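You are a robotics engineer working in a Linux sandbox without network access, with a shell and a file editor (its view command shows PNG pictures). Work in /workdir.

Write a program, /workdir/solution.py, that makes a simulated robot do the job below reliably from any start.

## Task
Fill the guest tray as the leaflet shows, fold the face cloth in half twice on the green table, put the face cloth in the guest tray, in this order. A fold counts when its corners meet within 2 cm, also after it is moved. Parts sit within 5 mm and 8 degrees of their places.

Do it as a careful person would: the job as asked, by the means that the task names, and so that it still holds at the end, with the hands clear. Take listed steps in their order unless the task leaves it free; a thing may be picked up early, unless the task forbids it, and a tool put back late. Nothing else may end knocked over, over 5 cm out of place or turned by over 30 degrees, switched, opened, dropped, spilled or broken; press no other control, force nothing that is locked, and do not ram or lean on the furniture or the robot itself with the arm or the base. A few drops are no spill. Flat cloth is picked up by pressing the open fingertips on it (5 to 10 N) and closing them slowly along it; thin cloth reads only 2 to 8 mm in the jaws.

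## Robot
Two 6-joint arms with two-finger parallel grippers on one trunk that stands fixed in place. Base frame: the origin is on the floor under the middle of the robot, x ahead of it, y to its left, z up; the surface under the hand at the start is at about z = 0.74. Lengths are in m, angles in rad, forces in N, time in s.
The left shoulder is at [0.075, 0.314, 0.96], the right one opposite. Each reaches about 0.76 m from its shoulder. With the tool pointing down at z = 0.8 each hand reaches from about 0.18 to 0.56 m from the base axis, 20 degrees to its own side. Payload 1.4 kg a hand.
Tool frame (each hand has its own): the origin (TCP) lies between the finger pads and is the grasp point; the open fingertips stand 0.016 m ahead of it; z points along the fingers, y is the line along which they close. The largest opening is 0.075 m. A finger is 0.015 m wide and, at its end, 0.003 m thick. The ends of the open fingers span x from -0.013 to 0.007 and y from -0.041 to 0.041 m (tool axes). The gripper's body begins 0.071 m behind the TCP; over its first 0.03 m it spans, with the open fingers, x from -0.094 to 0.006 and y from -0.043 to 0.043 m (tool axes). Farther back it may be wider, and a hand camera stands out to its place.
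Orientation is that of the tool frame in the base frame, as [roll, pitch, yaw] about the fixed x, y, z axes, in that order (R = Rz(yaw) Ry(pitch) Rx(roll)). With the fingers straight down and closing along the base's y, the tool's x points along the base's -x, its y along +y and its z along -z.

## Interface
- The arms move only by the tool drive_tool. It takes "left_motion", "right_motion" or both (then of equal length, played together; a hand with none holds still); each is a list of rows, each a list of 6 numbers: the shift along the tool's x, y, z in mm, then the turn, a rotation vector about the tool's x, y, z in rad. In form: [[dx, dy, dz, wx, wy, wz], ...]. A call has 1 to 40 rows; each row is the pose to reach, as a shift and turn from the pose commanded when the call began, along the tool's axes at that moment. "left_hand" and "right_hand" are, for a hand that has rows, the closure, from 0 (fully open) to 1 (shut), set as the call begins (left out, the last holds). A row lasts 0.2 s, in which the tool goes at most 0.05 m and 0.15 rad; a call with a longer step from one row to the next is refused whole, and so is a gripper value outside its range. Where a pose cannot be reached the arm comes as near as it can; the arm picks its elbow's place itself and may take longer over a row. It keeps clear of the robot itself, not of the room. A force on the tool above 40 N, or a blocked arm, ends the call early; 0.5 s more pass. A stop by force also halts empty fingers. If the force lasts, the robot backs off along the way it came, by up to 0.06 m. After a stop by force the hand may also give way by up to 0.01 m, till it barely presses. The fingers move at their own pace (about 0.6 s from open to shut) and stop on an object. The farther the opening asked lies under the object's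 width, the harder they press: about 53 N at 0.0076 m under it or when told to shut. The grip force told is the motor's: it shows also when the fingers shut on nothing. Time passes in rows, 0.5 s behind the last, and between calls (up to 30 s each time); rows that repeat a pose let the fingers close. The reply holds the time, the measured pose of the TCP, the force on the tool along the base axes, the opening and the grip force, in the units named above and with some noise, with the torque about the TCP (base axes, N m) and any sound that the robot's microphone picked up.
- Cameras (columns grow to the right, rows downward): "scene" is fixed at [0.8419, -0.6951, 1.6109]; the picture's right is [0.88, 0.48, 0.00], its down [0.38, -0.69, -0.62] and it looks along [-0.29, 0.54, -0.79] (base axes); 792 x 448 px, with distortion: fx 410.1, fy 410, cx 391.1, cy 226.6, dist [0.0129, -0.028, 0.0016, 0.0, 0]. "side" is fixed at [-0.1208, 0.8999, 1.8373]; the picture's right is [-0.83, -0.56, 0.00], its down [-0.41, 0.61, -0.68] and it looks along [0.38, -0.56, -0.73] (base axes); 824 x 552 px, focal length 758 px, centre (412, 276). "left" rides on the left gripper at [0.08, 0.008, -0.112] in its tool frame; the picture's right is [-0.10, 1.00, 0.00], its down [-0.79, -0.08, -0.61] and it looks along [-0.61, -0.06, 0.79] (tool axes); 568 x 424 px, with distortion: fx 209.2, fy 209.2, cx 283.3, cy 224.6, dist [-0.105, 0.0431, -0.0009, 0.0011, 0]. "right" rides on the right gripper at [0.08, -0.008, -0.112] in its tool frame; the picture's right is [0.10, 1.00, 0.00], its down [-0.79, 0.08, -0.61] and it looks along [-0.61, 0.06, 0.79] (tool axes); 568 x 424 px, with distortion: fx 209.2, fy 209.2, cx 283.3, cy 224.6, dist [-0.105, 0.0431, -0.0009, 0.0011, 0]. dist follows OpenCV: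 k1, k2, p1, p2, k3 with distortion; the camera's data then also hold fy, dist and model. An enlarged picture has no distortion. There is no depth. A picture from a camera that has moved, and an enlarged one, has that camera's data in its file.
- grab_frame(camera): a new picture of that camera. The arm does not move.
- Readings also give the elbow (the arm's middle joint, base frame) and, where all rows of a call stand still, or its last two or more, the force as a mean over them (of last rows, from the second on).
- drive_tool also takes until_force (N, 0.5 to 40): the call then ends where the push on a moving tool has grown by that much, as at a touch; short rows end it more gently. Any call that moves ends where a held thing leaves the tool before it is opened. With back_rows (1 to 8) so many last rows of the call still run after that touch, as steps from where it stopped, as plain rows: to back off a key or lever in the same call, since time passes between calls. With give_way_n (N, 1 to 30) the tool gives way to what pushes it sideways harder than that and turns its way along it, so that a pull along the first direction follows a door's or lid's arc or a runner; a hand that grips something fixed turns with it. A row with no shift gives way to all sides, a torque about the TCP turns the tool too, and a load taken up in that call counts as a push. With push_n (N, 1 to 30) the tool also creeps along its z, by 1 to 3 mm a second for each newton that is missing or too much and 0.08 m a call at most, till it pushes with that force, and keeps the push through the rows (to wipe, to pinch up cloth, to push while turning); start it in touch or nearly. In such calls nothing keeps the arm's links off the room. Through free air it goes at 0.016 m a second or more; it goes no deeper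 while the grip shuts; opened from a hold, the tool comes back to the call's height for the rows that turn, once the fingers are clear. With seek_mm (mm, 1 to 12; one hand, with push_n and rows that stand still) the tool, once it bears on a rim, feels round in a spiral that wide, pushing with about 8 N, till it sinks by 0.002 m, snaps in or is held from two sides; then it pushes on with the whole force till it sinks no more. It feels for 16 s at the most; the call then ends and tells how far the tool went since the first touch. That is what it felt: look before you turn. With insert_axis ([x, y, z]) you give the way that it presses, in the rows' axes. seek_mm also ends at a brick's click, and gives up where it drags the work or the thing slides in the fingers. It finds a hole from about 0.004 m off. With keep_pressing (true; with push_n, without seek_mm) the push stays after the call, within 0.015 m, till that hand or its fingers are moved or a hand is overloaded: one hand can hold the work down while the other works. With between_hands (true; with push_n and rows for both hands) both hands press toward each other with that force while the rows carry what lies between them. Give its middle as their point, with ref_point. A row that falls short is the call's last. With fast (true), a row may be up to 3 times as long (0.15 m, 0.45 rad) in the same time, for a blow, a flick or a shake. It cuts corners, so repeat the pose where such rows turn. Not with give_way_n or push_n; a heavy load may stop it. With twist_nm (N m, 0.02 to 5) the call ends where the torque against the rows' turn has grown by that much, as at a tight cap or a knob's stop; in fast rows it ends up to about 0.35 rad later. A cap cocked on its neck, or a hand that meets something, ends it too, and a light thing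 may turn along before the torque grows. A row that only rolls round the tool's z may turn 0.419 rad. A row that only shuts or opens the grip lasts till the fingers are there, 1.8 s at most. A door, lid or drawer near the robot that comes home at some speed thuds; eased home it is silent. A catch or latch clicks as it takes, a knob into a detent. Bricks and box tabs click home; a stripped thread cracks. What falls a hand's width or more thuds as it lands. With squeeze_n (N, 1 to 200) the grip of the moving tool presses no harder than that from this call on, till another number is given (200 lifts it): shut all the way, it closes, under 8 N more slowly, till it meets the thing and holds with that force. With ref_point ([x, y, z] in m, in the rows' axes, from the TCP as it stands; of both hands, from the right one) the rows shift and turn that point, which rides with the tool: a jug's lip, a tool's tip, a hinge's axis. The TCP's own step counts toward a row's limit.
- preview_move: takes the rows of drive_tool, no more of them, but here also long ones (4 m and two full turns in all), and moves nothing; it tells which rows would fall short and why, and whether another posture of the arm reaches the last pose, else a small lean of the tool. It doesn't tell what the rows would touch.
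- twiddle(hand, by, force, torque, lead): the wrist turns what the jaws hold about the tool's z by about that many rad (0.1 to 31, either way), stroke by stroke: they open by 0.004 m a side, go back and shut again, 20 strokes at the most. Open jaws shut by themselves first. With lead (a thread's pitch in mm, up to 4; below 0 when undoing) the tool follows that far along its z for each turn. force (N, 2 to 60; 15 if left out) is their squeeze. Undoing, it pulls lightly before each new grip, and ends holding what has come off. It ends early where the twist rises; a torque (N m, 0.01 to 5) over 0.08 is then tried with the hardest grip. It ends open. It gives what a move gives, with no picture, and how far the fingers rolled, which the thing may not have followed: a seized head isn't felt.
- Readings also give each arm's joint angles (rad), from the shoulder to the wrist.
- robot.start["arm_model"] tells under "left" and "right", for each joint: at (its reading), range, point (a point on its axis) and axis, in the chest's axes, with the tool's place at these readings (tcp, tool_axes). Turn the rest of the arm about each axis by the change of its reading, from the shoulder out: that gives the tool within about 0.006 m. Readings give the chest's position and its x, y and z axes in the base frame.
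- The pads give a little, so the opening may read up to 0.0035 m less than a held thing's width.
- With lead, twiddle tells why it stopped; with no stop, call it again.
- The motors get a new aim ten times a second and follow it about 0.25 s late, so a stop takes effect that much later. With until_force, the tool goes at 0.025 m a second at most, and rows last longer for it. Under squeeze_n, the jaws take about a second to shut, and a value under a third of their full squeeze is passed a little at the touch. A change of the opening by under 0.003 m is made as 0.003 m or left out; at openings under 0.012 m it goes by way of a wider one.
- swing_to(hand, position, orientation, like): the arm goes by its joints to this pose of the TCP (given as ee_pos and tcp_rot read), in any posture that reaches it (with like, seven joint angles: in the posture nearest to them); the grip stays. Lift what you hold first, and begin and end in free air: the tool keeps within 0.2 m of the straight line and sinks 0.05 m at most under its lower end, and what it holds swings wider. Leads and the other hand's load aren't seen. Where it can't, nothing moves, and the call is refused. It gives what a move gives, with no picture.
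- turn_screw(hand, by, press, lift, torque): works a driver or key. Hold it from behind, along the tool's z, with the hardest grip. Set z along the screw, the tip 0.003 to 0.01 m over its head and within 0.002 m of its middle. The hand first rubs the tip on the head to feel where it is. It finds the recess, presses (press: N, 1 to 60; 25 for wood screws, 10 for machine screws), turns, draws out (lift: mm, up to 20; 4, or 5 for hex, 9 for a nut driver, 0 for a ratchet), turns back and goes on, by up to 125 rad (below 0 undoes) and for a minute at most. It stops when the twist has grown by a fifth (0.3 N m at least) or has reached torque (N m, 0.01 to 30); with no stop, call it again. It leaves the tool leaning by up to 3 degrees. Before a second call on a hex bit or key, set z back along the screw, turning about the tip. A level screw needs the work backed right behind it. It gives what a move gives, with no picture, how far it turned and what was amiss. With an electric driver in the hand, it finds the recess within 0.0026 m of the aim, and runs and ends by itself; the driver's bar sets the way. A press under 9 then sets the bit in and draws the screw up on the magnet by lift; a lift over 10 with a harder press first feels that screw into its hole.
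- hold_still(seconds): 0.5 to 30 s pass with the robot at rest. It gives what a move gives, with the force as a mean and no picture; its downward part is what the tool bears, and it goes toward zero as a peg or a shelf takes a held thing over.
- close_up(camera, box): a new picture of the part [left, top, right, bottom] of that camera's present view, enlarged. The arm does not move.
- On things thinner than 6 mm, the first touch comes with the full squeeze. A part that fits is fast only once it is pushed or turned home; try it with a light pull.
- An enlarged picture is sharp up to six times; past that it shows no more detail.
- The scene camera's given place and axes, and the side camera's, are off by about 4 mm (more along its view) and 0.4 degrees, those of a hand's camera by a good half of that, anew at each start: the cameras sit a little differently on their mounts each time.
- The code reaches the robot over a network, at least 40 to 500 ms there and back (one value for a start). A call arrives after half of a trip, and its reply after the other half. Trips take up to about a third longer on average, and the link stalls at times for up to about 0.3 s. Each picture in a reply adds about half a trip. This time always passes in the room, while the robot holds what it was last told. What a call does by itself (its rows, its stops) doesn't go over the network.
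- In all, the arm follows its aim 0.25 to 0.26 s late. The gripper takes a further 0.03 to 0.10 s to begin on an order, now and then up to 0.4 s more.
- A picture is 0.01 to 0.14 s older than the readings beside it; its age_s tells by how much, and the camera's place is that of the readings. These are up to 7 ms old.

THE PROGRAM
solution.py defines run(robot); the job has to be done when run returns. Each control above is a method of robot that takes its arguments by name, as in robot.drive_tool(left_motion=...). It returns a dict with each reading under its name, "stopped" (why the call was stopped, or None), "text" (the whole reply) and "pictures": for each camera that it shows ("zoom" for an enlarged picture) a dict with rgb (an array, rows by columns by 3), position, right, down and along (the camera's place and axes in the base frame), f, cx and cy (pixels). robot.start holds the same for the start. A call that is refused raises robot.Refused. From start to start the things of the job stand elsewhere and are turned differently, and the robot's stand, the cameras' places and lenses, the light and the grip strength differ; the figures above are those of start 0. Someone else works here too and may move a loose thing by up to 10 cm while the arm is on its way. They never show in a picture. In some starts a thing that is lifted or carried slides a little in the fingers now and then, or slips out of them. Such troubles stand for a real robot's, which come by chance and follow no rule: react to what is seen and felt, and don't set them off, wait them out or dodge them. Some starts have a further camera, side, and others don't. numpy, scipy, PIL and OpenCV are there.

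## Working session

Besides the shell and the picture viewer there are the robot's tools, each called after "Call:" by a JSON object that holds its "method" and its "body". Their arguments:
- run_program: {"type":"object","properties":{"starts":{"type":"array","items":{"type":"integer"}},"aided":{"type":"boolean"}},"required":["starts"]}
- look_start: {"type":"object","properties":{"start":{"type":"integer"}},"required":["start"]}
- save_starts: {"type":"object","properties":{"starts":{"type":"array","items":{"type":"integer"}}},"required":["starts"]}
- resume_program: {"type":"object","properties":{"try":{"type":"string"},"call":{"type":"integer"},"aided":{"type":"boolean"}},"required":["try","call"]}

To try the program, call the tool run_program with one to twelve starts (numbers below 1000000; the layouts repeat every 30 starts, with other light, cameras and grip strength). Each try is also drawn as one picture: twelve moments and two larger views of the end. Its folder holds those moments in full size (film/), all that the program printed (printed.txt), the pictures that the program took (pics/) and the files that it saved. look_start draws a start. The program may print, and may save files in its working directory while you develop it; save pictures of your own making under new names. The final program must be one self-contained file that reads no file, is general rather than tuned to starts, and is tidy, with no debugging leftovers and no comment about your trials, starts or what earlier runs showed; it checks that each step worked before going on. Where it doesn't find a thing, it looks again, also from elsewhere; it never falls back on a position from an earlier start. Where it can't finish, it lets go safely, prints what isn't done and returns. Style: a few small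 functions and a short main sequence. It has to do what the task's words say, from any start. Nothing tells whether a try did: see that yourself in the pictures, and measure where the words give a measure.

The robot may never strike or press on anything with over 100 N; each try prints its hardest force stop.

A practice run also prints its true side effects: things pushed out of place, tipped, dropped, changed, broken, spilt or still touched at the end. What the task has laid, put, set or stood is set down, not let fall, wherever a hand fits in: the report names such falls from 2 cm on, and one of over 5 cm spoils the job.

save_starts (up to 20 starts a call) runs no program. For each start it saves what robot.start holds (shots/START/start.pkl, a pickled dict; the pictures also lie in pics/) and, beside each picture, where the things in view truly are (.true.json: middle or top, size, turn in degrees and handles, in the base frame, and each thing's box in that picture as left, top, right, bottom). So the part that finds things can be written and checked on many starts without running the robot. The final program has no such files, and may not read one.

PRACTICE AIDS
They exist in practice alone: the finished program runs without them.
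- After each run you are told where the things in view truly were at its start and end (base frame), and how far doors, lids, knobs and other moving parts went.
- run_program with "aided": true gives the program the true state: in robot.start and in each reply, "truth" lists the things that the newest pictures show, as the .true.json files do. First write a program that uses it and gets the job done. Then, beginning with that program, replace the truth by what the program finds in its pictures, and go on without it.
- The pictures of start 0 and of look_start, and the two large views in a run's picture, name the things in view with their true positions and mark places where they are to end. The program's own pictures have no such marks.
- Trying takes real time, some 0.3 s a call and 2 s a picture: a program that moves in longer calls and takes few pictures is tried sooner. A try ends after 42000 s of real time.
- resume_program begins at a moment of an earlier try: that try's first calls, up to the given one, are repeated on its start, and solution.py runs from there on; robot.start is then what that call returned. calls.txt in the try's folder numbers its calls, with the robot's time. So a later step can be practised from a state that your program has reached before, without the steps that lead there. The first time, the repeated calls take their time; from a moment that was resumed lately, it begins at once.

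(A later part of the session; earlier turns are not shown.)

```bash
cd /workdir && wc -l src/*.py && cat src/corners.py
```

```text
    53 src/cam.py
   103 src/corners.py
    95 src/devhead.py
    63 src/edge0.py
   147 src/fit.py
   166 src/fold.py
   188 src/handle.py
    82 src/kin.py
   130 src/outline.py
   152 src/parts.py
   367 src/rig.py
   205 src/scene.py
   147 src/spread.py
   313 src/stow.py
    58 src/survey.py
   134 src/things.py
  2403 total


# ------------------------------------------------- the corners of the layers

GRAIN, STROKE = 0.0003, 20


def viewpoints(scene, arm, target, outward, heading, lean):
    """Postures that move a hand's camera, without turning it, round a ring from which it sees a point."""
    axes = hand_axes(heading, lean)
    eyes = target[:2] + 0.05 * outward + ring(1, 6) * [0.04, 0.085] @ turn(2, heading)[:2, :2].T
    eyes = at_level(eyes, TABLE_Z + max(0.06 + (axes @ (arm.eye[0] - TOE))[2], 0.18))
    right, down, along = ((target - eyes) @ axes @ arm.eye[1]).T
    in_view = (np.abs(right) < 0.95 * along) & (np.abs(down - 0.43 * along) < 0.32 * along)
    postures = [arm.solve(eye - axes @ arm.eye[0], axes, 0.06) for eye in eyes[in_view]]
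    return [q for q in postures if q is not None and arm.leeway(q) > 0.006]


def shots_around(scene, target, outward):
    """Close shots of a point from above and from outside."""
    options = []
    for arm, aside, lean in itertools.product(scene.rig.arms, np.arange(-8, 8) * np.pi / 8, np.arange(-6, 9) * 0.1):
        postures = viewpoints(scene, arm, target, outward, angle_of(-outward) + aside, lean)
        options.append((len(postures) - 0.3 * abs(aside) - lean ** 2 - arm.distance(target), arm, postures))
    for _, arm, postures in sorted(options, key=first, reverse=True):
        postures = [q for q in postures if scene.room(arm, q, OPENING).min() > 0.004]
        if len(postures) > 3:
            make_way(scene, arm)
            for q in postures:
                travel(scene, arm, q, OPENING)
                scene.rig.rest()
                yield scene.rig.look(arm, target + at_level(ring(0.04, 8), 0.0))
                dev_note(DEV["note"], (target[:2] + 0.012 * outward, -outward))
            return
    raise Trouble("a corner of the cloth cannot be looked at")


def stroke(angle, start, end):
    """A filter that averages over a stretch of the ray at this angle."""
    along, aside = np.moveaxis(np.stack(np.meshgrid(*[np.arange(-STROKE, STROKE + 1)] * 2), -1) @ turn(2, angle)[:2, :2], -1, 0)
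    weights = np.maximum(1 - np.abs(aside), 0) * (along >= start * STROKE) * (along <= end * STROKE)
    return weights / weights.sum()


def edge_starts(image, seen, angles):
    """For each angle and pixel, how clearly a sharp edge sets out from there; shadows have soft edges."""
    fine, coarse = [np.stack(np.gradient(cv2.GaussianBlur(image, (0, 0), blur), axis=(1, 0))) for blur in (0.8, 2.5)]
    sharp, soft = [np.einsum("iyxc,jyxc->yxij", fine, slopes).reshape(*seen.shape, 4) for slopes in (fine, coarse)]
    grain = 5 * np.median(sharp[seen] @ [1, 0, 0, 1]) + 1e-6
    for angle in angles:
        along, across = [np.outer(way, way).ravel() for way in turn(2, angle)[:2, :2].T.astype(np.float32)]
        edges = np.maximum(sharp @ (across - 2 * along) - 1.4 * np.maximum(soft @ across, 0), 0) ** 2 / (sharp @ across + 1e-6)
        edges = cv2.dilate((seen * edges / (edges + grain)).astype(np.float32), None)
        near, far, behind = [cv2.filter2D(edges, -1, stroke(angle, *stretch)) for stretch in ((0.1, 0.5), (0.5, 1), (-0.7, -0.2))]
        yield np.minimum(near, far) - 0.5 * behind


def corner_rays(shot, target, sides):
    """The rays to what looks like corners of the cloth with edges along these two ways, and how much it does."""
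    grid = target + at_level(np.stack(np.meshgrid(*[np.arange(-0.045, 0.045, GRAIN)] * 2), -1) @ sides, 0.0)
    pixels = shot.project(grid)
    seen = ndimage.minimum_filter(shot.open(pixels), 7)
    if not seen.any():
        return np.zeros((0, 3)), np.zeros(0)
    swerves = np.radians(np.arange(-35, 36, 7))
    starts = np.array(list(edge_starts(np.sqrt(sample(shot.smooth, pixels) + 4), seen, np.r_[swerves, swerves + np.pi / 2])))
    ones, others = np.split(starts, 2)
    square_or_sharper = np.maximum.accumulate(others).take(np.arange(len(swerves)) + 1, 0, mode="clip")
    inside = shot.colours(shot.project(grid + at_level(0.002 * sides.sum(0), 0.0)))
    cloth = ramp(cv2.blur(ramp(inside[..., 1] + 0.5 * inside[..., 0], 0.05, 0.2), (7, 7)), 0.1, 0.5)
    scores = np.minimum(ones, square_or_sharper).max(0) * cloth
    found = (scores == ndimage.maximum_filter(scores, 11)) & (scores > 0.2)
    return unit(grid[found] - shot.position), scores[found]


def crossings(shots, sightings, level):
    """The points near a level where well scored rays of several shots meet; each ray counts for one point."""
    rays, scores = map(np.concatenate, zip(*sightings))
    views = np.repeat(np.arange(len(shots)), [len(own) for own, _ in sightings])
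    across = np.eye(3) - rays[:, :, None] * rays[:, None]
    feet = np.einsum("nij,nj->ni", across, np.array([shot.position for shot in shots])[views])
    i, j = np.nonzero(views[:, None] < views)
    points = np.linalg.solve(across[i] + across[j], (feet[i] + feet[j])[..., None])[..., 0]
    points = points[np.abs(points[:, 2] - level) < 0.03]
    passes = np.exp(-0.5 * np.sum((np.einsum("nij,pj->pni", across, points) - feet) ** 2, -1) / 0.001 ** 2)
    while len(points):
        support = np.mean([(passes * scores)[:, views == view].max(1, initial=0) for view in range(len(shots))], 0)
        if support.max() < 0.3:
            return
        weights = passes[support.argmax()] * scores
        yield np.linalg.solve(np.tensordot(weights, across, 1), weights @ feet)
        scores = scores * (passes[support.argmax()] < 0.2)


def layer_corners(scene, corners, index, height):
    """The corners of the layers that show at one corner of the folded cloth, from the lowest up."""
    inward = unit(unit(corners[index - 1] - corners[index]) + unit(corners[index - 3] - corners[index]))
    sides = unit(np.array([inward - leftwards(inward), inward + leftwards(inward)]))
    target = at_level(corners[index] + 0.012 * inward, TABLE_Z + height)
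    shots = list(shots_around(scene, target, -inward))
    found = list(crossings(shots, [corner_rays(shot, target, sides) for shot in shots], target[2]))
    log(DEV["note"], len(shots), shots[0].arm.side, [(p * 1000).round(1) for p in found])
    return np.array(sorted(found, key=lambda point: point[2]))
```

```bash
cd /workdir && cat kin3.py && cat src/fold.py
```

```text
exec(open('/workdir/dev.py').read())
import multiprocessing as mp
def one(s):
    sc=true_scene(s); sc.heap=None; rig=sc.rig; out=[s]
    for p in sc.parts: p.put(sc.seat(p)[0],np.eye(3)); p.stowed=True
    def play(paths,gaps=None,squeeze=None):
        for a,p in paths.items(): a.goal=a.q=np.array(p[-1])
        for a,g in (gaps or {}).items(): a.gap=max(g,.005)
    rig.play=play; rig.rest=lambda *a:0; rig.look=lambda arm=None,*a:arm; DEV['last']={'left_wrist_force':0,'right_wrist_force':0}; DEV['note']=''
    G=globals(); G['confirm_outline']=lambda *a:0; G['sight_corner']=lambda sc,a,g,*r:g; sc.find_tray_again=lambda *a:1
    G['log']=lambda *a: out.append(fmt(a[1:3])) if a[0] in('flip','grab') else 0
    def count(Q,i): inward=unit(unit(Q[i-1]-Q[i])+unit(Q[i-3]-Q[i])); S=list(shots_around(sc,at_level(Q[i]+.012*inward,.755),-inward)); out.append(f'{len(S)}{S[0].side[0]}')
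    try:
        w=work_place(sc)+[.025,0]; Q=w+np.array([[0,-.148],[.148,-.148],[.148,.148],[0,.148]])
        count(Q,3); count(Q,0); fold_second(sc,Q); make_way(sc); Q[2:,1]-=.148; count(Q,0)
        way=put_in_bay(sc,Q); make_way(sc); out.append(round(np.degrees(wrap(angle_of(-way)-np.pi/4))))
        Q=sc.tray.world([*Tray.bay,0])[:2]+.105*np.array([way,leftwards(way),-way,-leftwards(way)]); count(Q,0); count(Q,1)
        sc.outline=Q; take_from_bay(sc); out.append((tips(rig.right.pose())-at_level(work_place(sc),.74)).round(2)); make_way(sc)
    except Trouble as t: out+=[t,DEV.get('why')]
    return ' '.join(map(str,out))
with mp.Pool(2) as p: print('\n'.join(p.map(one,range(30))))


# --------------------------------------------------------- folding the cloth

LAY_DOUBLE = np.array([(-0.04, 0.32), (-0.04, 0.31), (-0.04, 0.3), (0, 0.28), (0.06, 0.26), (0.12, 0.228), (0.175, 0.18),
                       (0.205, 0.135), (0.13, 0.125), (0.08, 0.085), (0.065, 0.06), (0.03, 0.012)])
CARRY_HEIGHT = 0.21
TUNE = dict(slack=0, short=0.0415, out=0.013, tilt=0.6, high=0.09, end=0.033, bite=0.038, w=0.58, drag=0.005, scoop=0.3, force=8, grab=0.06, w2=0.45,
            tilts=(0.19, 0.24, 0.33, 0.5, 0.6), lay=((0.075, 0.21, -0.3), (0.075, 0.12, -0.3), (0.055, 0.08, -0.3), (0.025, 0.045, -0.25), (0, 0.022, -0.2)))


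def fold_first(scene, square):
    """Lift the flat cloth by its near corners, lay its far half down, and bring the corners on to the other two."""
    rig, ends = scene.rig, square[[3, 0]]
    edge = unit(ends[1] - ends[0])
    plan = plan_laying(scene, ends, [LAY_DOUBLE] * 2)
    if not plan:
        raise Trouble("the cloth is out of reach")
    poses, shifts, ways = plan
    hover(scene, poses, NIP_GAP)
    errors = [sight_corner(scene, arm, end, SIDES[arm.side] * edge, leftwards(edge), 0.005) - end for arm, end in zip(rig.arms, ends)]
    if np.abs(errors).max() > 0.02:
        raise Trouble("the cloth is not where it was")
    held = nip(scene, {arm: shifted(poses[arm], 0.7 * error) for arm, error in zip(rig.arms, errors)}, shifts)
    ends = ends + 0.7 * np.array(errors)
    carry(scene, {arm: way[:-1] + [way[-2]] * 2 for arm, way in ways.items()})
    corners = [sight_corner(scene, arm, work_place(scene) + [0.02, side * SIDE / 2], [0, -side], [1, 0], 0.003)
               for arm, side in zip(rig.arms, (1, -1))]
    along = unit(corners[1] - corners[0])
    if abs(np.linalg.norm(corners[1] - corners[0]) - SIDE + 0.003) > 0.012:
        raise Trouble("the lower half of the cloth does not lie flat")
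    swerve, goals = turn(2, angle_of(along) - angle_of(ends[1] - ends[0])), {}
    for arm, corner, end in zip(rig.arms, corners, ends):
        # The upper layer is laid a little askew: it will run ahead on the inside of the second fold.
        log("lower", arm.side, corner)
        corner = corner + 0.01 * along + {"left": -0.004, "right": 0.001}[arm.side] * leftwards(along)
        goals[arm] = tips_at(corner + swerve[:2, :2] @ (held[arm] - end), 0, swerve @ poses[arm][1])
        log("goal", arm.side, end, held[arm], corner, tips(goals[arm]))
    set_down(scene, goals, leftwards(along), 0.01)


def scoop(scene, arm, poses, gaps):
    """Pinch up both layers of an edge: the hand tilts as it closes, so that the outer finger stays on the table."""
    hover(scene, {arm: poses[0]}, gaps[0])
    confirm_outline(scene, arm)
    sunk = touch_down(scene, {arm: poses[0]}, TUNE["force"])[arm][0][2] - poses[0][0][2]
    for pose, gap in zip(poses[1:], gaps[1:]):
        with contextlib.suppress(Slip):
            scene.rig.play({arm: [pressing(arm, lifted(pose, sunk), TUNE["force"])] * 3}, {arm: gap}, NIP_SQUEEZE)
        log("scoop", arm.gap * 1000, (tips(arm.pose()) - tips(pose)) * 1000, DEV["last"][arm.side + "_wrist_force"])


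def fold_second(scene, strip):
    """Turn the left end of the strip over on to its right end, in an arc that keeps it taut, and sweep its edge open."""
    (arm, watcher), gaps = scene.rig.arms, (0.062, 0.042, 0.022, 0.0)
    along = unit(strip[:2].mean(0) - strip[2:].mean(0))
    across = leftwards(along)
    held = [TUNE["w"], 1 - TUNE["w"]] @ strip[2:] + TUNE["bite"] * along
    end = [1 - TUNE["w"], TUNE["w"]] @ strip[:2] - TUNE["short"] * along - TUNE["out"] * across
    stages = [(held - along * max(gap, 0.01) / 2, 0, -tilt) for gap, tilt in zip(gaps, (0.07, 0.1, TUNE["scoop"] * 0.65, TUNE["scoop"]))]
    stages += [(held + (end - held) * (1 - np.cos(angle)) / 2, 0.012 + (TUNE["end"] - 0.012) * angle / np.pi + TUNE["high"] * np.sin(angle),
                np.interp(angle, (0.3, 2), (-TUNE["scoop"], TUNE["tilt"]))) for angle in np.linspace(0.1, np.pi, 15)]
    stages += [(end + 0.055 * along, 0.033, 0.35), (end + 0.055 * along, 0.1, 0.2)]
    make_way(scene, watcher)
    travel(scene, watcher, lookout(watcher, 0.1, 0.25, 1.02, 0, 0.1, 0.6), 1e-4)
    for most, lean in itertools.product((0.6, 0.45), (0.35, 0.5, 0.2, 0.65)):
        way = tilted_way([(spot, height, min(tilt, most)) for spot, height, tilt in stages], along, 1, lean)
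        if all(is_free(scene, {arm: [shifted(pose, slide) for pose in way]}) for slide in (0.004 * along, -0.012 * along - 0.006 * across)):
            log("flip", lean, most)
            corner = sight_corner(scene, watcher, strip[0], across, -along, 0.006)
            scoop(scene, arm, way, gaps)
            log("slide1", sight_corner(scene, watcher, strip[0], across, -along, 0.006) - corner)
            carry(scene, {arm: way[len(gaps):-9]}, 0.12)
            slide = sight_corner(scene, watcher, strip[0], across, -along, 0.006) - corner
            log("slide2", slide)
            way = [shifted(pose, slide) for pose in way[-9:]]
            carry(scene, {arm: way[:-2] + [way[-3]] * 2}, 0.12)
            scene.rig.settle(arm, way[-3][0], 0.003, weights=(1, 1, 0.3), rounds=2)
            dev_zoom(scene, "held")
            scene.rig.grip({arm: 0.04})
            return scene.rig.follow({arm: way[-2:]}, 0.08)
    raise Trouble("the cloth is out of reach")


def folded_to(scene, depth, height):
    """The corners of the folded cloth, which has to be half as wide as the flat one, and so deep."""
    outline = see_cloth(scene, height)
    corners = quadrangle(outline)
    log("folded", corners, side_lengths(corners), shortfalls(outline, corners))
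    if np.abs(side_lengths(corners) - [SIDE / 2, depth] * 2).max() > 0.025 or shortfalls(outline, corners).max() > 0.025:
        raise Trouble("the fold is not neat")
    return corners


def tilted_way(stages, along, side, lean):
    """The tool's poses for stages of spot, height and tilt, with the fingers closing along a direction."""
    across = leftwards(along)
    return [tips_at(spot, height, spin(at_level(across, 0.0) * tilt) @ hand_axes(angle_of(side * across), lean))
            for spot, height, tilt in stages]


def ways_into_bay(scene, arm, pose, side, lean):
    """The rating and the poses of each way to lay the cloth, which hangs from its open edge, into the bay."""
    middle = scene.tray.world([*Tray.bay, 0])[:2]
    for quarter in np.arange(4) * np.pi / 2:
        along = turn(2, scene.tray.place.value[2] + quarter)[:2, 0]
        end = middle + (TUNE["grab"] - SIDE / 4 - TUNE["drag"]) * along
        way = [tips_at(tips(pose) + 0.03 * unit(pose[1][:, 1] * [side, side, 0]) * -1, height, pose[1]) for height in (0.09, CARRY_HEIGHT)]
        way += tilted_way([(end + back * along, height, tilt) for back, height, tilt in TUNE["lay"]], along, side, lean)
        with contextlib.suppress(Trouble):
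            way[:4] = [within_reach(arm, high) for high in way[:4]]
            if ease(arm, way[-1]) is not None and is_free(scene, {arm: [pose, *way]}):
                yield ease(arm, way[-1]) + 0.2 * way[-1][1][:, 1] @ pose[1][:, 1] - 0.2 * np.sin(quarter), way, along


def put_in_bay(scene, packet):
    """Pinch the open edge of the folded cloth and lay it in the tray's bay."""
    arm, gaps = scene.rig.right, (OPENING, 0.058, 0.042, 0.028, 0.0)
    make_way(scene, arm)
    along = unit(packet[2:].mean(0) - packet[:2].mean(0))
    held = [1 - TUNE["w2"], TUNE["w2"]] @ packet[:2] + TUNE["grab"] * along
    stages = [(held - along * max(gap, 0.018) * np.cos(tilt) / 2, 0.007, -tilt) for gap, tilt in zip(gaps, TUNE["tilts"])]
    options = []
    for side, lean in itertools.product((1, -1), (0.05, -0.2, 0.28, -0.42, 0.5)):
        poses = tilted_way(stages, along, side, lean)
        if is_free(scene, {arm: [lifted(poses[0], HOVER), *poses]}):
            options += [(rating - lean ** 2, poses, side, lean) for rating, _, _ in ways_into_bay(scene, arm, poses[-1], side, lean)]
    if not options:
        raise Trouble("the cloth is out of reach")
    _, poses, side, lean = max(options, key=first)
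    log("grab", side, lean)
    scoop(scene, arm, poses, gaps)
    dev_zoom(scene, "held")
    pose = poses[-1]
    for _ in range(3):
        _, way, along = max(ways_into_bay(scene, arm, pose, side, lean), key=first, default=[None] * 3)
        if not way:
            raise Trouble("the bay is out of reach")
        carry(scene, {arm: way[:3]}, 0.1)
        dev_zoom(scene, "carried", 0.15)
        before = scene.tray.world(Tray.corners)
        scene.find_tray_again([scene.overview(), scene.rig.look(arm)])
        if np.abs(scene.tray.world(Tray.corners) - before).max() < 0.008:
            break
    carry(scene, {arm: way[3:] + way[-1:]}, 0.07)
    dev_zoom(scene, "held")
    for gap in (0.035, 0.055, OPENING):
        scene.rig.follow({arm: [shifted(way[-1], -along * (gap - 0.015) / 2)] * 2}, gaps={arm: gap})
    lift_off(scene, [arm])
    log("bay", along, scene.tray.place.value)
    return unit(leftwards(along) - along)


def take_from_bay(scene):
    """Bring the cloth from the bay back to the work place, high over the parts."""
    arm, middle = scene.rig.right, scene.outline.mean(0)
    options = [option for across in ring(1, 8)[:4] for option in footings(scene, arm, middle, across, OPENING)]
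    if not options:
        raise Trouble("the cloth is out of reach")
    pose = lifted(max(options, key=first)[1], Tray.floor + 0.008)
    make_way(scene, arm)
    hover(scene, {arm: pose}, OPENING)
    nip(scene, {arm: pose}, {arm: np.zeros(2)}, 14)
    carry(scene, {arm: [reaching(arm, middle, height, heading_of(arm, pose)) for height in (0.1, 0.25, 0.38)]})
    dev_zoom(scene, "carried", 0.2)
    let_go(scene)
```

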